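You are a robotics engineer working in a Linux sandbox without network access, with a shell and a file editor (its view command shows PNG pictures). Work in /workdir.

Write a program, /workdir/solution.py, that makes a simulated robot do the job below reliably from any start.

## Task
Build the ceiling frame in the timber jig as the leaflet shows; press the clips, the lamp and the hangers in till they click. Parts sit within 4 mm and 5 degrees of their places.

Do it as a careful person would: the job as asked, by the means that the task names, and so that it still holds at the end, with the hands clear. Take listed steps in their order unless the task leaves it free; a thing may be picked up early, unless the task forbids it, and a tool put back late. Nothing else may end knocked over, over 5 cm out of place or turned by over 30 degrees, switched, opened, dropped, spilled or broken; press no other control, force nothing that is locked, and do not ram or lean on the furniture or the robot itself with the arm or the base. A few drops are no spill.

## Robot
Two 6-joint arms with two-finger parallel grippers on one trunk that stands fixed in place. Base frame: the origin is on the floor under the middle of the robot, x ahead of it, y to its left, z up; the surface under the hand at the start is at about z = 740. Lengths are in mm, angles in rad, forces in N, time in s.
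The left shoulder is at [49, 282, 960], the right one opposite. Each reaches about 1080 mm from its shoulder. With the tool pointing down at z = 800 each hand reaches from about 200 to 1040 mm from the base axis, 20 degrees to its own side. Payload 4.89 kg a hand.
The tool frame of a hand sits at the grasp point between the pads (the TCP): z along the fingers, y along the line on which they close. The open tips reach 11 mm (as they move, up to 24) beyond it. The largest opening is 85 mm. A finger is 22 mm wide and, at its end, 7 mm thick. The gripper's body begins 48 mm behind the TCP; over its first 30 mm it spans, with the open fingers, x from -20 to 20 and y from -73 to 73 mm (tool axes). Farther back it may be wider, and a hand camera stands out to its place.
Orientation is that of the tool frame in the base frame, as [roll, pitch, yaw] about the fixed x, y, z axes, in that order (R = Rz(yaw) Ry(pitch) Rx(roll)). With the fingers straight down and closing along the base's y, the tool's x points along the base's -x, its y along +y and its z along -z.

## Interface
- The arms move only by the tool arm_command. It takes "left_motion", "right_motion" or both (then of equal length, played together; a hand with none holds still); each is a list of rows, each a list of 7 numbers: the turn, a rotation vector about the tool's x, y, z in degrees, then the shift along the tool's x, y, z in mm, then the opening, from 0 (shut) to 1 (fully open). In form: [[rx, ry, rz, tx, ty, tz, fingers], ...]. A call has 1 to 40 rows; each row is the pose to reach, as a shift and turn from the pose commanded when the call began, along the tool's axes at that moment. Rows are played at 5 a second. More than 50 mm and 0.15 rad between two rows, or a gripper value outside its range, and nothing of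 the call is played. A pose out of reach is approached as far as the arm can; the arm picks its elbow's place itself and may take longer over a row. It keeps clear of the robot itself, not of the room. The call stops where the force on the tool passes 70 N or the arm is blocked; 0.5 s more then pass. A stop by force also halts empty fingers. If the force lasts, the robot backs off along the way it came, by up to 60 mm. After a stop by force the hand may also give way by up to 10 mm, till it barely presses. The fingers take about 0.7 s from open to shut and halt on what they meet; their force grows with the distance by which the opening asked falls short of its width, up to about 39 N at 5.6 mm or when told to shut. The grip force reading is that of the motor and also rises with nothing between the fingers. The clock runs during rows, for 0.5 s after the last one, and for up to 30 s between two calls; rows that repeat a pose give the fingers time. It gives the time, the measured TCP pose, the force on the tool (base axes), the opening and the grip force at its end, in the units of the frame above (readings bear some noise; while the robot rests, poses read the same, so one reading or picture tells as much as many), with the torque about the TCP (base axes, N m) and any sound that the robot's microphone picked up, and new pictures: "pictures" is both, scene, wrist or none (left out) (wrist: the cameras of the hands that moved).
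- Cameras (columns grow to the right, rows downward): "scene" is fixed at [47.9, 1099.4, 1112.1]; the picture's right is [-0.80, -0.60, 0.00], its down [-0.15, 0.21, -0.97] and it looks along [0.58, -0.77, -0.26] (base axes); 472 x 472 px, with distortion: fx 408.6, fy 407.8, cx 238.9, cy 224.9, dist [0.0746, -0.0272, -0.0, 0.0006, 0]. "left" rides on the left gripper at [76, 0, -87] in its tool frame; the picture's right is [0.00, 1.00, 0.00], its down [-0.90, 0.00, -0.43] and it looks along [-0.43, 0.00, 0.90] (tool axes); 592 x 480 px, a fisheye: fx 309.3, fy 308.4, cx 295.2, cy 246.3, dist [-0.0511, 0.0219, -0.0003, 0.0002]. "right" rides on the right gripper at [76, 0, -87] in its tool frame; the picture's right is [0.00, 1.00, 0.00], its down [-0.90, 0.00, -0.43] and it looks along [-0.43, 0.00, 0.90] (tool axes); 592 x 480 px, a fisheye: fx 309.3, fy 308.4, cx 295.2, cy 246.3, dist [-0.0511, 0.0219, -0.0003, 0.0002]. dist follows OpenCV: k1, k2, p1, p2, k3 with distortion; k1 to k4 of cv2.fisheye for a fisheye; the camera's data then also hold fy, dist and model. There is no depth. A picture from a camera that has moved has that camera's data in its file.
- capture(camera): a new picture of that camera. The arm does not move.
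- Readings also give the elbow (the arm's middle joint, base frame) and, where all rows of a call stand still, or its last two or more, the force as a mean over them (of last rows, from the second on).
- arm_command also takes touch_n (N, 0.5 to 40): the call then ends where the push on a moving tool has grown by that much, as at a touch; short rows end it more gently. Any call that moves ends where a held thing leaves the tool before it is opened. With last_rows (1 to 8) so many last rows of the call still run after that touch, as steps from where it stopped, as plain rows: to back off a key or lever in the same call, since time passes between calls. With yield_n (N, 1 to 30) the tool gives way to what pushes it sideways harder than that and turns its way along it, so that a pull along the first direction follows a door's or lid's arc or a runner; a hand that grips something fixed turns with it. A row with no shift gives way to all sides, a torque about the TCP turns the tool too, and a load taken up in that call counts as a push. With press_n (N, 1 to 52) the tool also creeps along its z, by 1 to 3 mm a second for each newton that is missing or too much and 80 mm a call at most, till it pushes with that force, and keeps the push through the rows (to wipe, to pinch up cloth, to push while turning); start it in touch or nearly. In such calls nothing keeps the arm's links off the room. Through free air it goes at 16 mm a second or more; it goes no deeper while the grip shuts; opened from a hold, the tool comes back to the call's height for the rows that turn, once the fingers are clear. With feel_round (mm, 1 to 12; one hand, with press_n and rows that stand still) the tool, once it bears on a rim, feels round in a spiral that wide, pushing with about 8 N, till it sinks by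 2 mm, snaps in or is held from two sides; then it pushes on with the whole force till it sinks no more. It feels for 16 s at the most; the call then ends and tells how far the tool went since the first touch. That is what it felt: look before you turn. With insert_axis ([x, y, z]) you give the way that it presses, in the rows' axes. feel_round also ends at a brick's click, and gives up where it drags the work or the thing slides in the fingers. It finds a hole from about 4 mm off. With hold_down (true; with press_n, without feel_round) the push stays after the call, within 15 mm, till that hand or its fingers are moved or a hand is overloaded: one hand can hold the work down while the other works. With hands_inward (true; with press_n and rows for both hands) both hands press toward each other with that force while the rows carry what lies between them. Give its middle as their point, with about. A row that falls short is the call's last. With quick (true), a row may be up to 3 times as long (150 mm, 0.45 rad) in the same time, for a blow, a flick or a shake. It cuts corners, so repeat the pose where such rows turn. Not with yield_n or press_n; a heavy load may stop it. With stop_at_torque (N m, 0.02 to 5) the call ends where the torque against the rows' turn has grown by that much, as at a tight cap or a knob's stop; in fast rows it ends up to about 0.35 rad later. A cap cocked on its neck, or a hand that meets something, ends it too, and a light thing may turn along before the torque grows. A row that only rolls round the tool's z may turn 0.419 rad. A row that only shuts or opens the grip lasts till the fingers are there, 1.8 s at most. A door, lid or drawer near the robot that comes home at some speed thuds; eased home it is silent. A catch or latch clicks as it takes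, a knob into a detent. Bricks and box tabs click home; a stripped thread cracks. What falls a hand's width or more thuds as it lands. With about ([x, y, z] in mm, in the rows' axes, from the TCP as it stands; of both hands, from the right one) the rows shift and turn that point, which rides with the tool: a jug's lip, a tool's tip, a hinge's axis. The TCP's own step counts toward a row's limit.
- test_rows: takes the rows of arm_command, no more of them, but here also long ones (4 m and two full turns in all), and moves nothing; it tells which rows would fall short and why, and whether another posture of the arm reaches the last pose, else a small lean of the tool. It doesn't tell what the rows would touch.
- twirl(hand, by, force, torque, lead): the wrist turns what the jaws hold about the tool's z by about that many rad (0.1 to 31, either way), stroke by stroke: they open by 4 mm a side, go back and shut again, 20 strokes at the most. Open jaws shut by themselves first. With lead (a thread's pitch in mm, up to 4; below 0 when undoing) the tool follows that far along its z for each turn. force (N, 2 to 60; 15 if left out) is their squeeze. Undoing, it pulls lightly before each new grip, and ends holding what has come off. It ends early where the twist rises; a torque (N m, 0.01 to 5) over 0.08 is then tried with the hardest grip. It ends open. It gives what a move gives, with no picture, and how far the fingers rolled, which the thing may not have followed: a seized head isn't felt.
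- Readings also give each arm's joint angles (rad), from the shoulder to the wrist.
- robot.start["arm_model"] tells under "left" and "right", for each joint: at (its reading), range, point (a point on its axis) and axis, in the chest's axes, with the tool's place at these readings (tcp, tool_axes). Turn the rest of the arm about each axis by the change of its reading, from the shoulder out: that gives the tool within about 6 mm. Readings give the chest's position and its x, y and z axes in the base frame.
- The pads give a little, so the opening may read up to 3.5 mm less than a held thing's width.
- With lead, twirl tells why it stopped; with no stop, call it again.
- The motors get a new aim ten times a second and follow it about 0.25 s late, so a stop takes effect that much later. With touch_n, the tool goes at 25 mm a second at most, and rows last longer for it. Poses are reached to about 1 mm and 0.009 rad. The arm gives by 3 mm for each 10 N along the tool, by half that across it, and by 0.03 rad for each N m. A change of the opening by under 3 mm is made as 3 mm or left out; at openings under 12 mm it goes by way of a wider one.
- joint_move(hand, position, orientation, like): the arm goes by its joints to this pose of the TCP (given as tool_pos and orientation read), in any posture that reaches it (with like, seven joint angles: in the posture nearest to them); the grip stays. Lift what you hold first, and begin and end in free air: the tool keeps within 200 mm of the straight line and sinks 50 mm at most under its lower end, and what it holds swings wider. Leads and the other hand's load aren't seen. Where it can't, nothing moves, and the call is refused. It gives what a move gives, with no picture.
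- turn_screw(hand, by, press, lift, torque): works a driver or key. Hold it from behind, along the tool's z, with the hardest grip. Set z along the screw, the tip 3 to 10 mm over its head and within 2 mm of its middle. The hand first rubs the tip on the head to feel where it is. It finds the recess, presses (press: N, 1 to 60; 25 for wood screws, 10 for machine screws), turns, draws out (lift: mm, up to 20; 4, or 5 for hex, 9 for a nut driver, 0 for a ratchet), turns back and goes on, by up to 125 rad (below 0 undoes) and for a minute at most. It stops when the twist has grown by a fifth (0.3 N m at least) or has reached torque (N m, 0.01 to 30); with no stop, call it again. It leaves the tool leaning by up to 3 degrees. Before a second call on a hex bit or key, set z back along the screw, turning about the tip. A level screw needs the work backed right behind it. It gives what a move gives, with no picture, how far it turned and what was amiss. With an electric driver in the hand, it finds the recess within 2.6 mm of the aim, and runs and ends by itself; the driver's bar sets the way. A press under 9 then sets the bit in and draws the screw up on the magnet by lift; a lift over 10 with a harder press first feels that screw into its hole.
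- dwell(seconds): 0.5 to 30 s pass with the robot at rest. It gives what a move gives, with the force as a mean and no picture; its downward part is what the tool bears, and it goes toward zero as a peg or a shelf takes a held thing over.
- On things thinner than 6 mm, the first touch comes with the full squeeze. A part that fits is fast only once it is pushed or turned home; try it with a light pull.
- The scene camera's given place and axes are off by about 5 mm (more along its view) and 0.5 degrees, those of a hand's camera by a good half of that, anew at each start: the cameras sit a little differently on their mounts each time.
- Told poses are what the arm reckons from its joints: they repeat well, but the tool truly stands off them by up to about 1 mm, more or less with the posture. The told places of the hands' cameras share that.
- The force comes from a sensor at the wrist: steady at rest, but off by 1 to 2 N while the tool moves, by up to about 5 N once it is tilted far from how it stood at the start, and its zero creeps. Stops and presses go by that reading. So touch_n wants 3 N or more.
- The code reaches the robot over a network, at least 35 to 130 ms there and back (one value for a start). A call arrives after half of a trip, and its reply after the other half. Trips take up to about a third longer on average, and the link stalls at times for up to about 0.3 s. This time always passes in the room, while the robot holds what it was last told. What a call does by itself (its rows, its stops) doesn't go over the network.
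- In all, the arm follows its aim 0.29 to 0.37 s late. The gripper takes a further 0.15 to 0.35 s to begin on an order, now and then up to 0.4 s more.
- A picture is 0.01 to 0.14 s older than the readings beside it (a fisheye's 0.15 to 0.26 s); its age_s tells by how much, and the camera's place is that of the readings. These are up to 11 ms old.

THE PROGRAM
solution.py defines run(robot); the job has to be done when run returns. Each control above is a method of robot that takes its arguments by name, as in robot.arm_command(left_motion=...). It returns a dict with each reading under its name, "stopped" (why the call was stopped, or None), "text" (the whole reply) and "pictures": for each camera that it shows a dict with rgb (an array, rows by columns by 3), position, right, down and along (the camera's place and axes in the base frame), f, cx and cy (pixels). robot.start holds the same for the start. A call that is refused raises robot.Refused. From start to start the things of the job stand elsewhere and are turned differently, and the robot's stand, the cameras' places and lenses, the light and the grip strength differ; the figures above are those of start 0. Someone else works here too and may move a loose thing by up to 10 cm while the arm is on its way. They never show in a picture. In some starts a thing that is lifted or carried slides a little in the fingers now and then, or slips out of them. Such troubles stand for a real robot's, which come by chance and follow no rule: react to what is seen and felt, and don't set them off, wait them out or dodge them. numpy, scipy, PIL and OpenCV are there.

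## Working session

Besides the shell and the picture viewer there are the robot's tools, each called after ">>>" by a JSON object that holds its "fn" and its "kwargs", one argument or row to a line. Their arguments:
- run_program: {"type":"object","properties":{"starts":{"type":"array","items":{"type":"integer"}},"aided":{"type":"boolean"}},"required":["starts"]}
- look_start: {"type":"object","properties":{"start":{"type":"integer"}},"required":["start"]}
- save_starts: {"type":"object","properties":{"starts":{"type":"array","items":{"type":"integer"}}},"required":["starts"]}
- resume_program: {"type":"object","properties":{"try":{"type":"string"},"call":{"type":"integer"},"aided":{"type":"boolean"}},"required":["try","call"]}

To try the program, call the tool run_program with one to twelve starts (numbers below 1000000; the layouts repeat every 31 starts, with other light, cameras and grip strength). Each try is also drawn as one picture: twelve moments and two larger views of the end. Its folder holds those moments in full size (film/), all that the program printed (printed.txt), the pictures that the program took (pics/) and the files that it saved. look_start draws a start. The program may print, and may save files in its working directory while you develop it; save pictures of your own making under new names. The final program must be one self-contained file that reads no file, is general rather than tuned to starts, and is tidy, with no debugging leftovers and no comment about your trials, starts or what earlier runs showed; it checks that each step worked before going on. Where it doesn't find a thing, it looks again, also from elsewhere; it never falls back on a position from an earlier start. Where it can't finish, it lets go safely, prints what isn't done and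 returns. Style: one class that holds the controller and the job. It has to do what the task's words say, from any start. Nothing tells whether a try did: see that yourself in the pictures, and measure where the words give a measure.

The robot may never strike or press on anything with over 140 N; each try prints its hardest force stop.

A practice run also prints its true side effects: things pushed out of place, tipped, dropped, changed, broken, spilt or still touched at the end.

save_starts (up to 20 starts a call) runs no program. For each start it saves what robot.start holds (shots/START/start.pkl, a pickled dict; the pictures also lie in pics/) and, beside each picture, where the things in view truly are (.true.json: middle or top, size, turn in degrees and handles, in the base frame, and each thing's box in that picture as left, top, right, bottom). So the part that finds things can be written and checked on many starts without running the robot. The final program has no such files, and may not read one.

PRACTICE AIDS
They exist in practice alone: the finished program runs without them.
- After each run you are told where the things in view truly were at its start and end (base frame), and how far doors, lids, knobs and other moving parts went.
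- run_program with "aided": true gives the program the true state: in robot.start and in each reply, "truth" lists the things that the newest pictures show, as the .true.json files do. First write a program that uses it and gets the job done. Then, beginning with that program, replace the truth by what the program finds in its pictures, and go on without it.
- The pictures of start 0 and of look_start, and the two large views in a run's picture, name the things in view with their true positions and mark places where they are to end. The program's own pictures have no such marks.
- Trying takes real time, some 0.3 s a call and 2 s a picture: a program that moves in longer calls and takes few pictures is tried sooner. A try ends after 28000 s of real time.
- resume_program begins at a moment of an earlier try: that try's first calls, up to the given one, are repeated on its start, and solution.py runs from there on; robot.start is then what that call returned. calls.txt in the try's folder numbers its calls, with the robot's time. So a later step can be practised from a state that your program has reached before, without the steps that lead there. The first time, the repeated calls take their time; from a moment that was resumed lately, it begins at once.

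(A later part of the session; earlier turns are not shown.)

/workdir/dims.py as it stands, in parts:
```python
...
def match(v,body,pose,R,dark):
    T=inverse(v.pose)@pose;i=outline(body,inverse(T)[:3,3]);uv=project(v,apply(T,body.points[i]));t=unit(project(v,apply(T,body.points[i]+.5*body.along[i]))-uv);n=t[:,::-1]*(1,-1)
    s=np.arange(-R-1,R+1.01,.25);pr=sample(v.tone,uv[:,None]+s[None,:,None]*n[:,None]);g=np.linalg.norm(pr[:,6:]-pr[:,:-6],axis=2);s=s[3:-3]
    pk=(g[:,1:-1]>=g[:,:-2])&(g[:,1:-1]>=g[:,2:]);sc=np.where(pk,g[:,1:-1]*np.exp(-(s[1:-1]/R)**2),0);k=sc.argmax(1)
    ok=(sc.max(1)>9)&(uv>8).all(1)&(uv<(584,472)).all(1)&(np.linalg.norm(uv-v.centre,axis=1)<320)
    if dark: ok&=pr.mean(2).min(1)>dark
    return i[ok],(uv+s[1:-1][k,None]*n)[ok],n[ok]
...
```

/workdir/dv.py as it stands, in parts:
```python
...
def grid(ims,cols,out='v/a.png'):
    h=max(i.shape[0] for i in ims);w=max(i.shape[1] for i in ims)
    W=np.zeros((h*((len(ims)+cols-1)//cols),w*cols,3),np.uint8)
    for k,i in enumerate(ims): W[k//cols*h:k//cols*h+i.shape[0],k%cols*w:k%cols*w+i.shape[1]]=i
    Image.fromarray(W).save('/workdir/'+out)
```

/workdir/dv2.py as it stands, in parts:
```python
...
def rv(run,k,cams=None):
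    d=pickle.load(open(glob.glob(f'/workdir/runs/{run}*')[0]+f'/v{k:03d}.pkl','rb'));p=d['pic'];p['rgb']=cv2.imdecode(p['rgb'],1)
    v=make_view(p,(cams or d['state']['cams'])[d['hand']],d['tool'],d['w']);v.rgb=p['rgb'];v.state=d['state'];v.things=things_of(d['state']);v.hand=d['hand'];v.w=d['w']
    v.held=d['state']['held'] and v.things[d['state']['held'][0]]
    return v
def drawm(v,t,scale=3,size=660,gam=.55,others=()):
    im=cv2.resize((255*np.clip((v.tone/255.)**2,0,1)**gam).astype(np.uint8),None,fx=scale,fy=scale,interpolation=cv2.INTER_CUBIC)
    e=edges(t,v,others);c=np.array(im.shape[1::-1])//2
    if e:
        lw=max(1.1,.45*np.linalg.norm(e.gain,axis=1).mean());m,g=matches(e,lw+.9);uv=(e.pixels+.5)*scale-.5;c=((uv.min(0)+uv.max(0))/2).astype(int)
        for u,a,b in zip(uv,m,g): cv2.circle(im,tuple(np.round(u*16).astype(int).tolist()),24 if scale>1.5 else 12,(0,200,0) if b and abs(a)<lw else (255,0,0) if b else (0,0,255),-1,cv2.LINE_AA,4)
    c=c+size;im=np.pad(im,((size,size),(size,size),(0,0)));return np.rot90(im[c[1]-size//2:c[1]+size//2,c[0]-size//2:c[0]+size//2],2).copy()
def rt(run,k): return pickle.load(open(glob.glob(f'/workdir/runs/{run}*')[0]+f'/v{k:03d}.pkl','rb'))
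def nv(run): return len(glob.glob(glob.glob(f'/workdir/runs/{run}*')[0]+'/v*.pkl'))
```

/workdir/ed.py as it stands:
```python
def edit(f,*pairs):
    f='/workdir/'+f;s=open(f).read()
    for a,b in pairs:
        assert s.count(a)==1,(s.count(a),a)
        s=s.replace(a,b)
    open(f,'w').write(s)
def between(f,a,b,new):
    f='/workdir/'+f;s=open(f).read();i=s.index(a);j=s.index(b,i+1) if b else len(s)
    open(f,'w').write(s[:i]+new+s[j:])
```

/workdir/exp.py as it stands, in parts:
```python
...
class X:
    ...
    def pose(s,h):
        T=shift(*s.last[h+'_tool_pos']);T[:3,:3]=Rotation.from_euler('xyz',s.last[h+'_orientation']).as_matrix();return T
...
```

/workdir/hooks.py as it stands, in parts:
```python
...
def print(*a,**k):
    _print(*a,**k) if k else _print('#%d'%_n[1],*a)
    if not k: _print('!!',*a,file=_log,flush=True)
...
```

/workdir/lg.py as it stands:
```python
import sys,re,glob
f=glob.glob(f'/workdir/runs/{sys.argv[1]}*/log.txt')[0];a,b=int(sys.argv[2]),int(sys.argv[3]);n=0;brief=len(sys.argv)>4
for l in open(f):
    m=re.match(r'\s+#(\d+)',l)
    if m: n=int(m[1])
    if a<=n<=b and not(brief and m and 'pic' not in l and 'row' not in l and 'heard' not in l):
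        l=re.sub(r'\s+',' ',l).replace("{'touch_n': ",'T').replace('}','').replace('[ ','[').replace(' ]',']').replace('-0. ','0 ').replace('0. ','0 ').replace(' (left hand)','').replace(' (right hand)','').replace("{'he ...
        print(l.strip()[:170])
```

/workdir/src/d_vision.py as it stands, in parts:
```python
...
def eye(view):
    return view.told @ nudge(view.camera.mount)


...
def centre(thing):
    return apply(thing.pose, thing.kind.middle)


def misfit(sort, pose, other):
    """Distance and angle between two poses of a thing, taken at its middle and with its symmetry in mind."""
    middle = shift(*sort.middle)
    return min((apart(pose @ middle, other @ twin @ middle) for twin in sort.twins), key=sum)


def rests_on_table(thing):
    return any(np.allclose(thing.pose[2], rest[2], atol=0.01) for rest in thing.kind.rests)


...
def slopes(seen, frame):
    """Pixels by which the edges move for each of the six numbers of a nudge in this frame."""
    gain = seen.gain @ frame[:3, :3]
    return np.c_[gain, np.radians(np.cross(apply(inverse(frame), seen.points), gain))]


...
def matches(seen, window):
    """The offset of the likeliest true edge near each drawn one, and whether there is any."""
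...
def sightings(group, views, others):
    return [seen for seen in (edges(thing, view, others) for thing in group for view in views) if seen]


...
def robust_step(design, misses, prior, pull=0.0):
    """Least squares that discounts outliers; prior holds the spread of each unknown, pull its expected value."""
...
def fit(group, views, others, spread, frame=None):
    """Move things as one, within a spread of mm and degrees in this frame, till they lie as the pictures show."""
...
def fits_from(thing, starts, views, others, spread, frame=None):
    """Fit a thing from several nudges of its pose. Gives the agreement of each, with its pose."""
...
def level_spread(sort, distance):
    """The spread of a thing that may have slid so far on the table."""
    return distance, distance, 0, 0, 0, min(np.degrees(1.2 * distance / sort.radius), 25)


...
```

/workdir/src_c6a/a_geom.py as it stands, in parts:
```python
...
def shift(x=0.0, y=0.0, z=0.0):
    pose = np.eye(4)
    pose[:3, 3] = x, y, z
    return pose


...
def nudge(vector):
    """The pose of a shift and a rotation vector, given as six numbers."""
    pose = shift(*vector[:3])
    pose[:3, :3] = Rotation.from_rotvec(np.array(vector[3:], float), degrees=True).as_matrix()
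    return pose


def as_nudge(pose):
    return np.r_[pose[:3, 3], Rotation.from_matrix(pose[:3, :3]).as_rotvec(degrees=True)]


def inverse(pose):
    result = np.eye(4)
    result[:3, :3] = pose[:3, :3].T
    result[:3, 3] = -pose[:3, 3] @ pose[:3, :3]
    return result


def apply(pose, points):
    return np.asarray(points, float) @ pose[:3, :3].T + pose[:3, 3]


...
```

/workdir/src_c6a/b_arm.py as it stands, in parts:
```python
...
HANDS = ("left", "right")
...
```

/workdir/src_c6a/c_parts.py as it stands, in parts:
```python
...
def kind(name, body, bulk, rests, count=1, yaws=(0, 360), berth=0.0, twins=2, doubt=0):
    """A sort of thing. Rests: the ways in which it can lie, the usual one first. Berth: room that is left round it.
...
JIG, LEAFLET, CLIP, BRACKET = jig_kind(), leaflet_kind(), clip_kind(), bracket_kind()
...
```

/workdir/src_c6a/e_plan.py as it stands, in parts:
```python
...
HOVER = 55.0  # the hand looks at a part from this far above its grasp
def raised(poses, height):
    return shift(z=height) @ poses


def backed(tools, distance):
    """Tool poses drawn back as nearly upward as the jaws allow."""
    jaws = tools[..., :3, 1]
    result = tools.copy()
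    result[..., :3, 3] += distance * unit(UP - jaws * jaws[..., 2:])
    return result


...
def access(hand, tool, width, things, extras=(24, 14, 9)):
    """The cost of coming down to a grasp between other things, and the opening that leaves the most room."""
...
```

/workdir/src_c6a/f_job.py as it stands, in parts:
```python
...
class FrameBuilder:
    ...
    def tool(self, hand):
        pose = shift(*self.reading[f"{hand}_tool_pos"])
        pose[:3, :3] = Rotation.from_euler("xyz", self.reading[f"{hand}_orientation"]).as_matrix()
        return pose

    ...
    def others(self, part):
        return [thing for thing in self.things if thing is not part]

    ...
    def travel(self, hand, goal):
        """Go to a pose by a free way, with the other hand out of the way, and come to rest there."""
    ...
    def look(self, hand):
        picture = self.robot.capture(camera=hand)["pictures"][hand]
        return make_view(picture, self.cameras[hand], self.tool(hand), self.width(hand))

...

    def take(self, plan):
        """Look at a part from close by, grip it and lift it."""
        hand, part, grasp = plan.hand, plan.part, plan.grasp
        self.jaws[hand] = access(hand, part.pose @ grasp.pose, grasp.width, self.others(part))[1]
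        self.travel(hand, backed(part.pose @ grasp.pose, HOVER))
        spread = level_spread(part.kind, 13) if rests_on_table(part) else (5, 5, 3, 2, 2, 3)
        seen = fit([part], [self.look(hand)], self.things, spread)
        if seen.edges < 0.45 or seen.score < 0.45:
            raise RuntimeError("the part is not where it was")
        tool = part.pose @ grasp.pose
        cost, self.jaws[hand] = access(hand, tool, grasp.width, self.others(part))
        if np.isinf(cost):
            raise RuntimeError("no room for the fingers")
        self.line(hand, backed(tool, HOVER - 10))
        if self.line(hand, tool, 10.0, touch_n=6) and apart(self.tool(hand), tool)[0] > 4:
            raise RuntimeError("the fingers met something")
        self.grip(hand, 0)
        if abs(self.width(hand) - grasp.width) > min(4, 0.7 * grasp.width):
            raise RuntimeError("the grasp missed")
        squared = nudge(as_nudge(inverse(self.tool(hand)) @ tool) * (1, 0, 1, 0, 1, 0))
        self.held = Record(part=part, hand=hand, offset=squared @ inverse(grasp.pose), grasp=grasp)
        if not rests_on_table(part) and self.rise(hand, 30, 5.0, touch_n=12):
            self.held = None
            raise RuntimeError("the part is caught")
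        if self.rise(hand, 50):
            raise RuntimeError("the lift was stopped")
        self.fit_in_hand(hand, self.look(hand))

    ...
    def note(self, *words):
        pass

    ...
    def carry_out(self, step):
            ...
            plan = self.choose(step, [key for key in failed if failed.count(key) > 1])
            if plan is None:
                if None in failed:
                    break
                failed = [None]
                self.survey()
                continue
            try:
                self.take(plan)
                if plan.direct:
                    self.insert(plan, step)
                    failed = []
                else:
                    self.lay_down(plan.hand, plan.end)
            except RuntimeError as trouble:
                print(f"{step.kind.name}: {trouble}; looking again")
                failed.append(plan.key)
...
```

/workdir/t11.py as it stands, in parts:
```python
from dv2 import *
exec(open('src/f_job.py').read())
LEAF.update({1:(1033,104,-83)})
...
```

View /workdir/v/a.png

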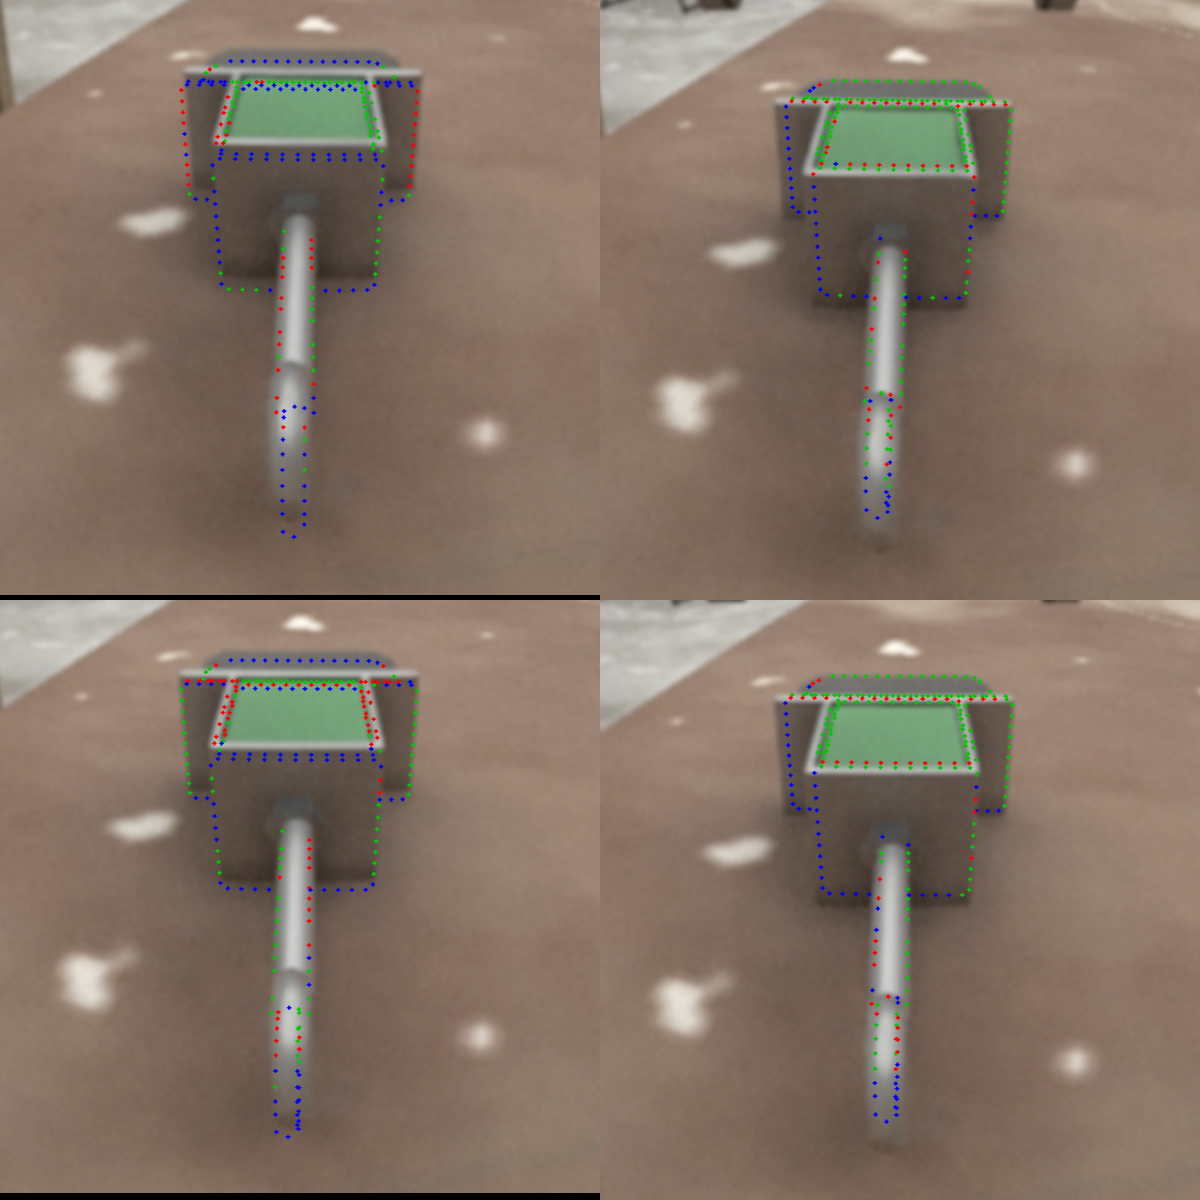

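```bash
cd /workdir && export OMP_NUM_THREADS=1 OPENBLAS_NUM_THREADS=1 && cat > t56.py <<'EOF'
from dv2 import *
def takes(run):
    L=open(f'runs/{run}/log.txt').read().split('\n');on=None
    for l in L:
        if l.startswith('==') and 'from' in l: on=np.array(l.split('from [')[1].split(']')[0].split(),float)
        m=re.match(r'\s+#\d+ pic (\d+)',l)
        if m and on is not None: yield int(m[1]),on;on=None
if __name__=='__main__':
  for run in sys.argv[1:]:
    o={h:[] for h in HANDS}
    for k,p in takes(run):
        v=rv(run,k);t=min(v.things,key=lambda t:np.linalg.norm(centre(t)-p))
        if not rests_on_table(t): continue
        a=fit([t],[v],v.things,level_spread(t.kind,13));c=centre(t);b=fit([t],[v],v.things,(6,6,6,0,0,2));b=fit([t],[v],v.things,(6,6,6,0,0,2))
        d=centre(t)-c
        o[v.hand].append('%s t%d z%.1f/%.1f e%d>%d'%(t.kind.name[:3],np.degrees(np.arccos(-v.tool[2,2])),d[2],np.linalg.norm(d[:2]),100*a.edges,100*b.edges))
    for h in HANDS: print(run,h,v.state['cams'][h].mount,*o[h],sep=' | ')
EOF
python t56.py 016_start65 016_start76 016_start83 016_start91 016_start92
```

```text
016_start65 | left | [-2.44  4.64 -2.4   0.22  0.07 -0.13] | lon t14 z1.6/1.5 e86>99 | lon t15 z1.8/1.7 e84>99 | blu t0 z1.0/0.1 e87>96 | blu t0 z1.2/0.2 e85>98 | cro t0 z1.9/0.7 e80>95 | cei t44 z0.7/1.3 e58>58 | cei t44 z0.5/1.1 e57>58
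016_start65 | right | [ 1.07  0.87  0.65 -0.06  0.39 -0.14] | cro t0 z0.1/0.0 e93>92 | cro t0 z0.4/0.2 e96>93 | cro t0 z0.3/0.1 e96>94 | lam t0 z0.6/0.2 e72>75 | spo t23 z0.9/0.2 e58>67 | cei t29 z0.7/0.9 e74>77
016_start76 | left | [-0.31  2.34 -0.54  0.46  0.27  0.19] | lon t15 z1.3/0.0 e59>68 | lon t15 z0.8/0.6 e94>97 | blu t0 z0.3/0.1 e95>96 | blu t0 z0.7/0.1 e93>96 | cro t0 z1.0/0.4 e96>91 | cro t0 z1.2/0.5 e97>93 | cro t0 z0.8/0.3 e96>93 | lam t14 z1.1/0.4 e72>73 | cei t15 z1.2/1.0 e81>82 | cei t45 z0.1/0.0 e87>87 | cei t0 z0.6/0.3 e80>78
016_start76 | right | [1.2  4.68 0.23 0.05 0.12 0.04] | cro t0 z0.4/0.2 e97>97 | cro t30 z0.2/0.2 e100>99 | spo t37 z0.9/0.1 e59>66 | cei t33 z0.3/0.2 e83>82
016_start83 | left | [ 3.93 -0.64 -5.77 -0.1   0.04  0.33] | lon t15 z-0.3/0.6 e98>97 | lon t15 z-0.5/0.8 e99>98 | blu t0 z-0.1/0.0 e95>95 | cro t15 z0.2/0.1 e91>89 | cei t45 z0.1/0.2 e81>81
016_start83 | right | [ 1.24  3.53  4.25  0.35  0.09 -0.1 ] | blu t0 z0.3/0.0 e94>95 | cro t0 z0.9/0.4 e95>92 | cro t0 z0.7/0.3 e94>92 | cro t0 z0.6/0.3 e94>91 | lam t14 z0.7/0.3 e76>79 | spo t38 z0.2/0.4 e60>66 | cei t29 z0.1/0.0 e81>82 | cei t29 z0.2/0.1 e79>80 | cei t45 z-0.6/0.1 e87>89
016_start91 | left | [ 1.12  3.66  6.05  0.28 -0.29  0.37] | lon t15 z0.1/0.0 e95>95 | lon t14 z0.1/0.0 e89>89 | blu t0 z-0.2/0.0 e97>96 | blu t0 z-0.2/0.0 e97>97 | cro t0 z0.8/0.3 e96>93 | cro t0 z0.5/0.2 e89>86 | cro t15 z0.8/0.5 e90>91 | cei t44 z-0.3/0.1 e84>84 | cei t45 z-0.1/0.0 e92>92
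016_start91 | right | [ 2.21  5.11 -0.43  0.3   0.19  0.29] | cro t29 z0.4/0.3 e93>91 | lam t14 z0.3/0.1 e75>77 | lam t30 z-0.7/0.1 e93>93 | spo t6 z1.9/0.6 e55>69 | spo t38 z-0.3/0.1 e62>63 | cei t30 z1.3/1.1 e84>90
016_start92 | left | [-1.11  2.5  -3.59  0.2   0.1  -0.06] | lon t15 z-0.0/0.3 e98>98 | lon t14 z0.0/0.3 e99>99 | lon t14 z0.0/0.0 e99>99 | blu t0 z-1.1/0.1 e93>97 | blu t0 z-0.6/0.0 e98>98 | cro t0 z-0.1/0.1 e98>97 | cei t45 z-1.6/0.3 e92>96
016_start92 | right | [-2.64 -1.52 -0.67 -0.16 -0.05  0.08] | cro t0 z1.0/0.4 e96>95 | cro t0 z0.9/0.4 e92>93 | cro t0 z0.9/0.4 e95>92 | lam t0 z0.6/0.2 e81>81 | spo t36 z-0.0/0.2 e61>60 | cei t0 z0.5/0.2 e85>86 | cei t44 z0.1/0.0 e87>87
```

```bash
cd /workdir && export OMP_NUM_THREADS=1 OPENBLAS_NUM_THREADS=1 && cat > /tmp/t.py <<'EOF'
from dv2 import *
for k in (64,68):
    v=rv('016_start65',k);t=min(v.things,key=lambda t:np.linalg.norm(centre(t)[:2]-(740,630)));c=centre(t)
    R=fits_from(t,[(x,y,z,0,0,0) for z in (0,2,4,7) for x,y in((0,0),(3,0),(0,-3))],[v],v.things,(5,5,3,1,1,4))
    for r in sorted(R,key=lambda r:-r.edges)[:4]: print(k,round(r.edges,2),round(r.colours,2),apply(r.pose,t.kind.middle),r.pose[2,:3])
    r=max(R,key=lambda r:r.edges);t.pose=r.pose
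    print([x for x in rt('016_start65',k)['truth'] if 'hanger' in x['name']][0])
grid([drawm(v,t,2.2,600,.7,v.things)],1)
EOF
PYTHONPATH=. python /tmp/t.py
```

```text
Traceback (most recent call last):
  File "/tmp/t.py", line 1, in <module>
    from dv2 import *
  File "/workdir/dv2.py", line 2, in <module>
    for f in sorted(glob.glob('/workdir/src/[a-e]_*.py')): exec(compile(open(f).read(),f,'exec'))
                                                           ~~~~^^^^^^^^^^^^^^^^^^^^^^^^^^^^^^^^^^
  File "/workdir/src/a_geom.py", line 6, in <module>
    import cv2
ModuleNotFoundError: No module named 'cv2'
```

```bash
cd /workdir && export OMP_NUM_THREADS=1 OPENBLAS_NUM_THREADS=1 && python - < /tmp/t.py
```

```text
64 0.8 1.0 [741.45 630.96 758.66] [-1.  0. -0.]
64 0.76 1.0 [740.73 630.72 759.17] [-1.  0. -0.]
64 0.76 1.0 [740.72 630.74 759.26] [-1. -0.  0.]
64 0.76 1.0 [741.29 630.86 758.92] [-1.  0. -0.]
{'name': 'ceiling hanger', 'centre': [740.0, 630.0, 756.0], 'size': [32.0, 56.0, 120.0], 'yaw': -33.0, 'tilt': 90, 'foot_top_z': [740.0, 772.0]}
68 0.78 0.97 [742.22 629.78 758.38] [-1. -0. -0.]
68 0.77 0.99 [741.48 629.55 758.92] [-1.  0. -0.]
68 0.76 0.99 [740.58 629.31 759.45] [-1.  0.  0.]
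68 0.76 0.99 [741.6  629.62 758.85] [-1.  0. -0.]
{'name': 'ceiling hanger', 'centre': [741.0, 628.0, 756.0], 'size': [32.0, 56.0, 120.0], 'yaw': -34.0, 'tilt': 90, 'foot_top_z': [740.0, 772.0]}
```

```bash
cd /workdir && export OMP_NUM_THREADS=1 OPENBLAS_NUM_THREADS=1 && python - <<'EOF'
from ed import *
between('src/f_job.py','    def take(self, plan):','        tool = part.pose @ grasp.pose\n','''    def look_closely(self, hand, part, wary):
        """Refine a part's pose from a hand above it. When wary, any sign that it was moved counts as a mishap."""
        resting, before = rests_on_table(part), part.pose
        spread = np.add(level_spread(part.kind, 13), (0, 0, 3, 0, 0, 0)) if resting else (5, 5, 3, 2, 2, 3)
        starts = [(0, 0, z, 0, 0, 0) for z in (0, 2.5, -2.5)]
        seen = max(fits_from(part, starts, [self.look(hand)], self.things, spread), key=lambda seen: seen.edges * seen.score)
        part.pose = raised(seen.pose, before[2, 3] - seen.pose[2, 3] if resting else 0)
        self.note("close", as_nudge(inverse(before) @ seen.pose), seen.edges, seen.colours)
        moved = misfit(part.kind, before, part.pose)[0] > 8 or (part.kind.doubt and seen.edges < 0.8)
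        if seen.edges < (0.45 if seen.score > 0.45 else 0.7) or (wary and moved):
            raise RuntimeError("the part is not where it was")

    def take(self, plan, wary):
        """Look at a part from close by, grip it and lift it."""
        hand, part, grasp = plan.hand, plan.part, plan.grasp
        self.jaws[hand] = access(hand, part.pose @ grasp.pose, grasp.width, self.others(part))[1]
        self.travel(hand, backed(part.pose @ grasp.pose, HOVER))
        self.look_closely(hand, part, wary)
''')
edit('src/f_job.py',('self.take(plan)','self.take(plan, not failed)'))
EOF
sed -n '/def look_closely/,/def fit_in_hand/p' src/f_job.py | head -30; python lg.py 016_start65 52 100
```

```text
    def look_closely(self, hand, part, wary):
        """Refine a part's pose from a hand above it. When wary, any sign that it was moved counts as a mishap."""
        resting, before = rests_on_table(part), part.pose
        spread = np.add(level_spread(part.kind, 13), (0, 0, 3, 0, 0, 0)) if resting else (5, 5, 3, 2, 2, 3)
        starts = [(0, 0, z, 0, 0, 0) for z in (0, 2.5, -2.5)]
        seen = max(fits_from(part, starts, [self.look(hand)], self.things, spread), key=lambda seen: seen.edges * seen.score)
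        part.pose = raised(seen.pose, before[2, 3] - seen.pose[2, 3] if resting else 0)
        self.note("close", as_nudge(inverse(before) @ seen.pose), seen.edges, seen.colours)
        moved = misfit(part.kind, before, part.pose)[0] > 8 or (part.kind.doubt and seen.edges < 0.8)
        if seen.edges < (0.45 if seen.score > 0.45 else 0.7) or (wary and moved):
            raise RuntimeError("the part is not where it was")

    def take(self, plan, wary):
        """Look at a part from close by, grip it and lift it."""
        hand, part, grasp = plan.hand, plan.part, plan.grasp
        self.jaws[hand] = access(hand, part.pose @ grasp.pose, grasp.width, self.others(part))[1]
        self.travel(hand, backed(part.pose @ grasp.pose, HOVER))
        self.look_closely(hand, part, wary)
        tool = part.pose @ grasp.pose
        cost, self.jaws[hand] = access(hand, tool, grasp.width, self.others(part))
        if np.isinf(cost):
            raise RuntimeError("no room for the fingers")
        self.line(hand, backed(tool, HOVER - 10))
        if self.line(hand, tool, 10.0, touch_n=6) and apart(self.tool(hand), tool)[0] > 4:
            raise RuntimeError("the fingers met something")
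        self.grip(hand, 0)
        if abs(self.width(hand) - grasp.width) > min(4, 0.7 * grasp.width):
            raise RuntimeError("the grasp missed")
        squared = nudge(as_nudge(inverse(self.tool(hand)) @ tool) * (1, 0, 1, 0, 1, 0))
        self.held = Record(part=part, hand=hand, offset=squared @ inverse(grasp.pose), grasp=grasp)
#52 t134 l 3 [807.3 103.5 814.7] F [-0.3 -0.3 -1.3] w 60.1
#53 pic 15
inhand [-0.2 -0.1 -0.2 0.1 3. -0.3] e0.77
HELD true [4.1 -1.3 13.1] mine [0.6 -2.5 11.4] tilt 3 3 yaw -90.0 90
fit jig [-0.9 -0.3 1.3 0 0.1 -0.] e0.56 c0.80 sh0.54
#54 t136 l 1 [807.1 104.9 806.1] F [-0.1 -0.2 -1.1] w 60.1
#55 t137 l 3 T6 [806.8 104.1 794.6] F [0.2 -0.2 -0.6] w 60.1
#56 t139 l 8 T6 [806.6 102.6 784.6] F [-0.6 -1.3 1.2] w 60.1 row 7: touch
* touch [-0.3 -1.7 6.8]
#57 t140 l 4 T13 [806.7 102.6 784.5] F [-0.7 -4.5 1.3] w 60.1 row 4: touch
* touch [-0.2 -1.7 6.7]
#58 t142 l 4 [806.7 105.6 803.9] F [-0.1 -0.9 -1.5] w 60.1
#59 t143 l 3 [808. 104.5 814.3] F [-0.5 -0.9 -1.5] w 60.1
#60 pic 16
inhand [-0.5 0.1 -0.1 0.1 2.8 -0.] e0.80
HELD true [3.7 -1. 12.8] mine [0.2 -2.5 11.3] tilt 3 3 yaw -90.0 90
fit jig [-0.8 -0.2 1.3 0 0.1 -0.] e0.64 c0.78 sh0.54
#61 t145 l 1 [808.9 105.6 806.] F [0.4 -0.6 -1.] w 60.1
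#62 t146 l 3 T6 [808.7 105.4 794.1] F [-0.3 -0.2 -1.] w 60.1
#63 t148 l 8 T6 [808.5 105.2 790.1] F [-0.7 -0.1 -0.8] w 60.1 row 4: touch
* touch [-0.4 -0.1 12.6]
#64 t149 l 6 T13 [807.9 105.4 784.4] F [-1.5 -1.2 0.6] w 60.1 row 5: touch
* touch [-1. 0.1 6.9]
#65 t151 l 4 [809.5 105.5 803.2] F [-2.1 -1. -2.4] w 60.1
#66 t152 l 3 [808.2 105.6 814.4] F [-0.5 -0.7 -1.6] w 60.1
#67 pic 17
inhand [0 0.2 -0.5 0.2 3.2 0.2] e0.80
HELD true [3.9 -0.3 11.8] mine [0.3 -2.3 10.8] tilt 3 3 yaw -90.0 90
fit jig [-0.7 -0.3 1.5 0 0.1 -0.] e0.68 c0.78 sh0.52
#68 t154 l 2 [804.8 105.5 805.5] F [0 -1. -0.6] w 60.1
#69 t156 l 3 T6 [804.8 105.3 794.2] F [-0.3 -1.1 -0.6] w 60.1
#70 t158 l 8 T6 [805.2 104.2 783.6] F [0.6 -3.1 0.5] w 60.1 row 6: touch
* touch [0.4 -1.4 6.6]
#71 t159 l 4 T13 [805.2 104.2 783.5] F [-0.4 -4.2 1.4] w 60.1 row 4: touch
* touch [0.4 -1.4 6.5]
#72 t160 l 4 [804.3 107. 802.8] F [-0.5 -0.8 -1.] w 60.1
#73 t162 l 3 [807.9 105.8 813.7] F [-0.3 -0.8 -0.8] w 60.1
#74 pic 18
inhand [1.2 -0.2 2.1 0 2.4 -0.3] e0.78
HELD true [4.3 -1.1 14.1] mine [1.5 -2.5 12.9] tilt 2 3 yaw -90.0 90
fit jig [-0.5 -0.2 1.5 0 0.1 -0.] e0.66 c0.76 sh0.53
#75 t164 l 1 [807.5 108.4 807.2] F [-0.2 -0.5 -0.6] w 60.1
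#76 t165 l 3 T6 [806.5 107.4 796.2] F [-0.1 -0.7 -0.7] w 60.1
#77 t167 l 8 T6 [807.4 107.7 786.6] F [0.2 -1. 0.7] w 60.1 row 7: touch
* touch [0.3 -0.2 7.4]
#78 t168 l 5 T13 [807.3 107.8 786.4] F [0.1 -1.5 1.7] w 60.1 row 5: touch
* touch [0.2 -0.1 7.2]
#79 t170 l 4 [805.7 107.9 804.5] F [0.3 -0.7 -1.1] w 60.1
#80 t171 l 3 [807.6 106.2 816.7] F [0.3 -1. -1.3] w 60.1
#81 pic 19
inhand [-0.2 0 -0.7 0.2 2.8 0.1] e0.67
HELD true [4.6 -0.8 14.1] mine [1.5 -2.5 12.2] tilt 3 3 yaw -90.0 90
!! long channel: no room for the hand with this hold; looking again
#82 t177 l 20 [797.5 364.5 804.5] F [-0.6 -0.9 -0.5] w 60.1
#83 pic 20
inhand [0 1.5 0.5 0 0.3 -0.1] e0.78
HELD true [5.2 -0.7 13.7] mine [1.4 -1. 12.6] tilt 1 1 yaw -30.0 150
#84 t179 l 1 [796.2 363.2 783.] F [-0.4 -0.6 -0.2] w 60.1
#85 t181 l 10 T4 [796.8 363. 767.9] F [0.2 -0.2 2.3] w 60.1 row 7: touch
#86 t182 l 1 [796.7 363. 767.8] F [-0.3 -0.1 1.1] w 70.6
#87 t183 l 2 [795.5 363. 822.3] F [-0.7 -0.2 0.9] w 70.6
#88 t187 l 14 [803.8 407. 923.7] F [0.1 -0.8 0.2] w 85.3
#89 pic 21
fit jig [-0.6 -1.3 0.5 -0.1 0 -0.] e0.74 c0.84 sh0.76
#90 t191 l 17 [800.3 360.1 929.5] F [0.5 -0.3 -0.1] w 85.3
#91 pic 22
fit jig [0.8 -1.3 0.4 -0.1 0 0.1] e0.71 c0.78 sh0.71
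#92 t196 l 17 [796.6 312.3 922.8] F [0 0.5 -0.3] w 85.3
#93 pic 23
fit jig [1. 0.4 0.4 0 0 0.1] e0.72 c0.80 sh0.31
* askew (array([798.4, 363.1, 755.1]), array([0., -0., 1.]), np.float64(0.8489296835184538), np.float64(0.8693377820661146)) [np.float64(0.7158774142701446)]
relocated True [798.4 363.1 755.1] [0 0 1.] true [([798.0, 361.0, 753.0], 0)]
== long channel direct left cost 3.8 from [798.4 363.1 755.1] to [805.3 101.7 752.] tilt 15,15
#94 t231 l 24 [795.6 363. 824.1] F [0.3 -0.5 0.5] w 85.3
#95 pic 24
fit long c [-0.5 1.6 0.1 -0.2 0.2 0.1] e0.99 c1.01 sh0.86
#96 t233 l 1 [794.6 362.3 814.7] F [0.6 -0.6 0.5] w 85.3
#97 t235 l 5 T6 [795.9 362.5 769.3] F [0.4 -0.5 1.3] w 85.3
#98 t237 l 1 [795.9 362.6 769.4] F [0.3 -0.6 2.9] w 60.5
#99 t239 l 7 T12 [795.6 362.6 799.3] F [0.2 -0.9 -1.8] w 60.5
#100 t241 l 2 [795.5 362.4 848.8] F [0.3 -0.2 -1.] w 60.5
```

```bash
cd /workdir && export OMP_NUM_THREADS=1 OPENBLAS_NUM_THREADS=1 && python lg.py 016_start65 21 52; cat t44.py; python t44.py 2 900 016_start65:9 016_start65:15
```

```text
#21 t76 r 13 [401.5 -621.1 1060.6] F [0.4 0.7 -0.3] w 85.3
#22 t79 l 12 [693.2 406.6 821.3] F [-0.2 0 0.4] w 85.3
#23 pic 8
fit long c [3.3 -0.4 0 0 0 -0.] e0.87 c1.01 sh0.88
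#24 t80 l 1 [698.4 406. 813.3] F [0.2 -0.5 0.7] w 85.3
#25 t83 l 5 T6 [698. 406.6 768.] F [0.4 -0.6 0.9] w 85.3
#26 t85 l 1 [697.9 406.6 768.] F [0.2 -0.7 1.] w 60.1
#27 t86 l 2 [698.1 406.7 817.7] F [-0.4 -0.4 -1.1] w 60.1
#28 pic 9
inhand [-0.5 -0.3 -2.1 0.1 0.3 -0.1] e0.83
HELD true [4.8 -0.8 13.9] mine [0.4 -0.3 12.7] tilt 0 0 yaw -3.0 -3
#29 t94 l 31 [664.7 98.4 816.2] F [-0.1 0.7 -1.8] w 60.1
#30 pic 10
inhand [-0.3 1.2 0.2 -0.1 0 0.2] e0.81
HELD true [4.1 0.7 13.6] mine [0.2 0.9 12.9] tilt 0 0 yaw 90.0 90
fit jig [-1. 1.1 0.9 0 0 -0.1] e0.59 c0.91 sh0.23
#31 t96 l 1 [664.9 100.1 807.2] F [0.3 -0.2 -1.9] w 60.1
#32 t97 l 3 T6 [665.6 99.1 795.8] F [-0.2 0.1 -2.2] w 60.1
#33 t99 l 8 T6 [665.5 99.3 780.] F [-0.5 -0.1 1.5] w 60.1 row 8: touch
* touch [0.2 -0.1 1.1]
#34 t101 l 1 [665.5 99.4 780.] F [0.2 0.5 -0.5] w 70.6
#35 t102 l 2 [665.1 99.5 835.3] F [0.4 0.3 -0.6] w 70.6
#36 t103 l 2 [665.3 99.5 835.4] F [0 0.2 -1.1] w 70.6
#37 pic 11
fit jig [-0.8 1.4 1. 0 0 -0.] e0.60 c0.71 sh0.49
fit long c [-0.1 0.2 0 0 0 0.2] e0.96 c1.00 sh0.82
* seated [-0.1 0.2 0 0 0 0.2] 0.96
== long channel direct left cost 4.6 from [690.5 311.7 753.5] to [805.3 101.7 752.] tilt 15,15
#38 t111 l 26 [688.5 311.2 823.4] F [-0.5 -0.8 0.4] w 70.6
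#39 pic 12
fit long c [-4. 0.6 0 0 0 -0.] e0.84 c1.01 sh0.87
#40 t112 l 1 [691.7 310.9 813.] F [-0.4 -0.8 1.] w 70.6
#41 t115 l 5 T6 [692.1 311. 767.3] F [-0.2 -0.7 0.9] w 70.6
#42 t117 l 1 [692. 310.9 767.4] F [-0.3 -0.8 1.1] w 60.1
#43 t118 l 2 [691.7 311.1 816.7] F [0.5 -0.3 -1.3] w 60.1
#44 pic 13
inhand [-0.5 -0.2 -2.3 0.1 0.3 0.2] e0.76
HELD true [5.1 -0.3 12.8] mine [0.7 -0.2 11.8] tilt 0 1 yaw -3.0 177
#45 t124 l 22 [805.3 104.3 816.3] F [-0.4 -0.5 -0.8] w 60.1
#46 pic 14
inhand [0.1 -2.2 -0.1 0 0.1 -0.] e0.78
HELD true [4.4 -0.4 13.6] mine [0.7 -2.4 11.7] tilt 1 0 yaw -90.0 90
fit jig [-0.8 -0.6 1.4 0 0.1 0.] e0.52 c0.78 sh0.54
#47 t126 l 2 [807.3 103.2 806.6] F [-0.7 0.1 -1.] w 60.1
#48 t128 l 3 T6 [806.7 102.5 794.7] F [-0.1 -0.3 -1.] w 60.1
#49 t129 l 8 T6 [806.2 102.5 785.7] F [-0.6 -3.3 -0.9] w 60.1 row 7: touch
* touch [-0.7 -0.9 7.3]
#50 t131 l 5 T13 [806.6 102.4 785.3] F [0.3 -4. 0.6] w 60.1 row 5: touch
* touch [-0.3 -1. 6.9]
#51 t132 l 4 [807.4 105. 804.1] F [0.4 -0.4 -1.3] w 60.1
#52 t134 l 3 [807.3 103.5 814.7] F [-0.3 -0.3 -1.3] w 60.1
from dv2 import *
ims=[]
for a in sys.argv[3:]:
    run,k=a.split(':');v=rv(run,int(k));sc=float(sys.argv[1]);t=v.held;pads=v.tool@shift(z=tip_reach(v.w)-BITE)
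    P=t.pose;t.pose=fit_held(t,v,pads).pose;e=agreement([t],[v],[]);tr=rt(run,int(k)).get('truth')
    q=tr and min([x for x in tr if x['name']==t.kind.name],key=lambda x:np.linalg.norm(x['centre']-centre(t)))
    print(a,'step',as_nudge(inverse(pads)@t.pose@inverse(P)@pads).round(1),'axis',(inverse(v.tool)@t.pose)[:3,2],q and (centre(t)-q['centre']).round(1))
    im=drawm(v,t,sc,int(sys.argv[2]),.5);cv2.putText(im,a[4:]+' %.2f w%.1f'%(e.edges,v.w),(5,25),0,.8,(255,255,0),2);ims.append(im)
grid(ims,3)
016_start65:9 step [-0.5 -0.3 -2.1  0.1  0.3 -0.1] axis [-0.26  0.   -0.97] [3.9 0.3 2.3]
016_start65:15 step [-0.2 -0.1 -0.2  0.1  3.  -0.3] axis [-0.31  0.   -0.95] [-1.2 -2.9  2.5]
```

View /workdir/v/a.png

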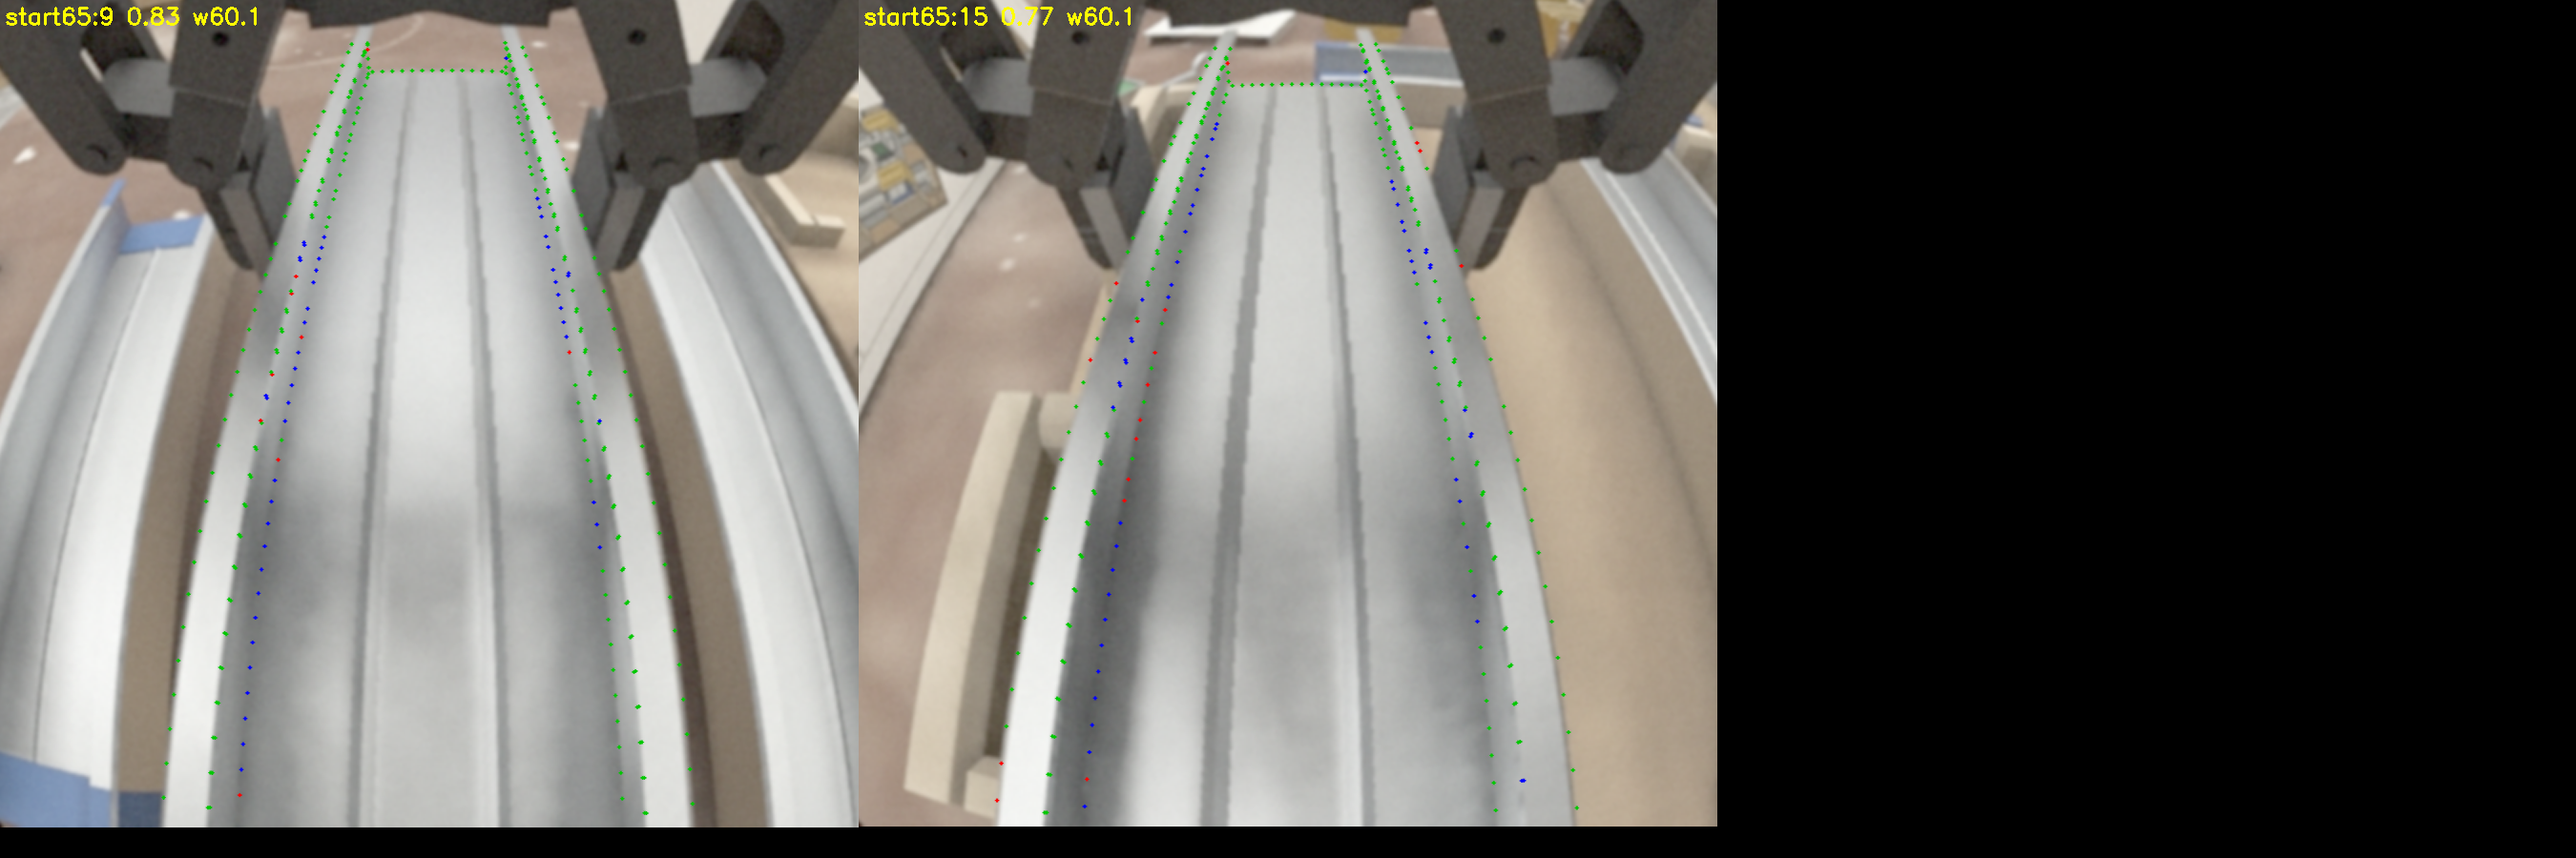

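```bash
cd /workdir && export OMP_NUM_THREADS=1 OPENBLAS_NUM_THREADS=1 && cat > t57.py <<'EOF'
from dv2 import *
# bundle the mount over all pictures of a run, with the built things
run=sys.argv[1]
for h in sys.argv[2:]:
    V=[v for v in (rv(run,k) for k in range(nv(run))) if v.hand==h and v.things];cam=V[0].camera;print(h,'survey',cam.mount,len(V))
    V=[v for v in V if np.linalg.norm(v.tool[:3,3]-centre(v.things[0]))<330][:22]
    for v in V: v.camera=cam
    D=np.eye(4);c=shift(*centre(V[0].things[0]))
    for w in (5,4,3,2,2,1.8,1.8):
        A=[];b=[];E=[]
        for v in V:
            F=[Record(kind=t.kind,pose=D@t.pose) for t in v.things if t.place is not None or t.kind is JIG]
            for s in sightings(F,[v],F+([v.held] if v.held else [])):
                o,g=matches(s,w);A.append(np.c_[-slopes(s,eye(v)),slopes(s,c)][g]);b.append(o[g]);E.append(g&(abs(o)<1.1))
        st=robust_step(np.vstack(A),np.concatenate(b),np.array([3,3,3,.5,.5,.5,3,3,3,.001,.001,.3]))
        cam.mount=cam.mount+st[:6];D=c@nudge(st[6:])@inverse(c)@D
        if w in(5,1.8): print('  ',cam.mount,as_nudge(inverse(c)@D@c),np.concatenate(E).mean().round(2))
EOF
python t57.py 016_start65 left right;python t57.py 016_start91 left right
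```

```text
left survey [-2.44  4.64 -2.4   0.22  0.07 -0.13] 44
   [-2.58  2.18 -1.61  0.2   0.22 -0.07] [-0.33 -0.45 -1.08 -0.    0.    0.03] 0.23
   [-1.71  1.56 -2.73  0.02  0.01 -0.09] [-0.83 -0.83  0.5  -0.   -0.   -0.08] 0.71
   [-1.7   1.56 -2.73  0.02  0.01 -0.09] [-0.83 -0.83  0.51 -0.   -0.   -0.08] 0.71
right survey [ 1.07  0.87  0.65 -0.06  0.39 -0.14] 24
   [ 2.27 -0.17  1.33 -0.13  0.25 -0.14] [-0.21  0.59 -0.53 -0.   -0.    0.  ] 0.56
   [ 2.46 -0.27  1.39 -0.13  0.22 -0.15] [-0.24  0.63 -0.58 -0.   -0.    0.  ] 0.8
   [ 2.46 -0.26  1.38 -0.13  0.22 -0.15] [-0.24  0.62 -0.57 -0.   -0.    0.  ] 0.8
left survey [ 1.12  3.66  6.05  0.28 -0.29  0.37] 40
   [ 0.    1.16  8.18  0.23 -0.26  0.44] [ 0.35 -0.23 -2.77 -0.    0.   -0.06] 0.29
   [-1.23  1.94  6.53  0.12 -0.05  0.23] [ 1.16 -0.41 -0.65 -0.    0.    0.25] 0.73
   [-1.24  1.95  6.52  0.12 -0.05  0.23] [ 1.16 -0.41 -0.63 -0.    0.    0.25] 0.73
right survey [ 2.21  5.11 -0.43  0.3   0.19  0.29] 22
   [2.62 2.63 0.12 0.21 0.07 0.2 ] [-0.85  1.49 -1.88  0.    0.    0.19] 0.3
   [ 2.67  1.91 -0.02  0.11  0.04  0.12] [-1.13  1.83 -1.99 -0.    0.    0.22] 0.75
   [ 2.66  1.9  -0.01  0.1   0.04  0.13] [-1.13  1.84 -2.   -0.    0.    0.22] 0.75
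```

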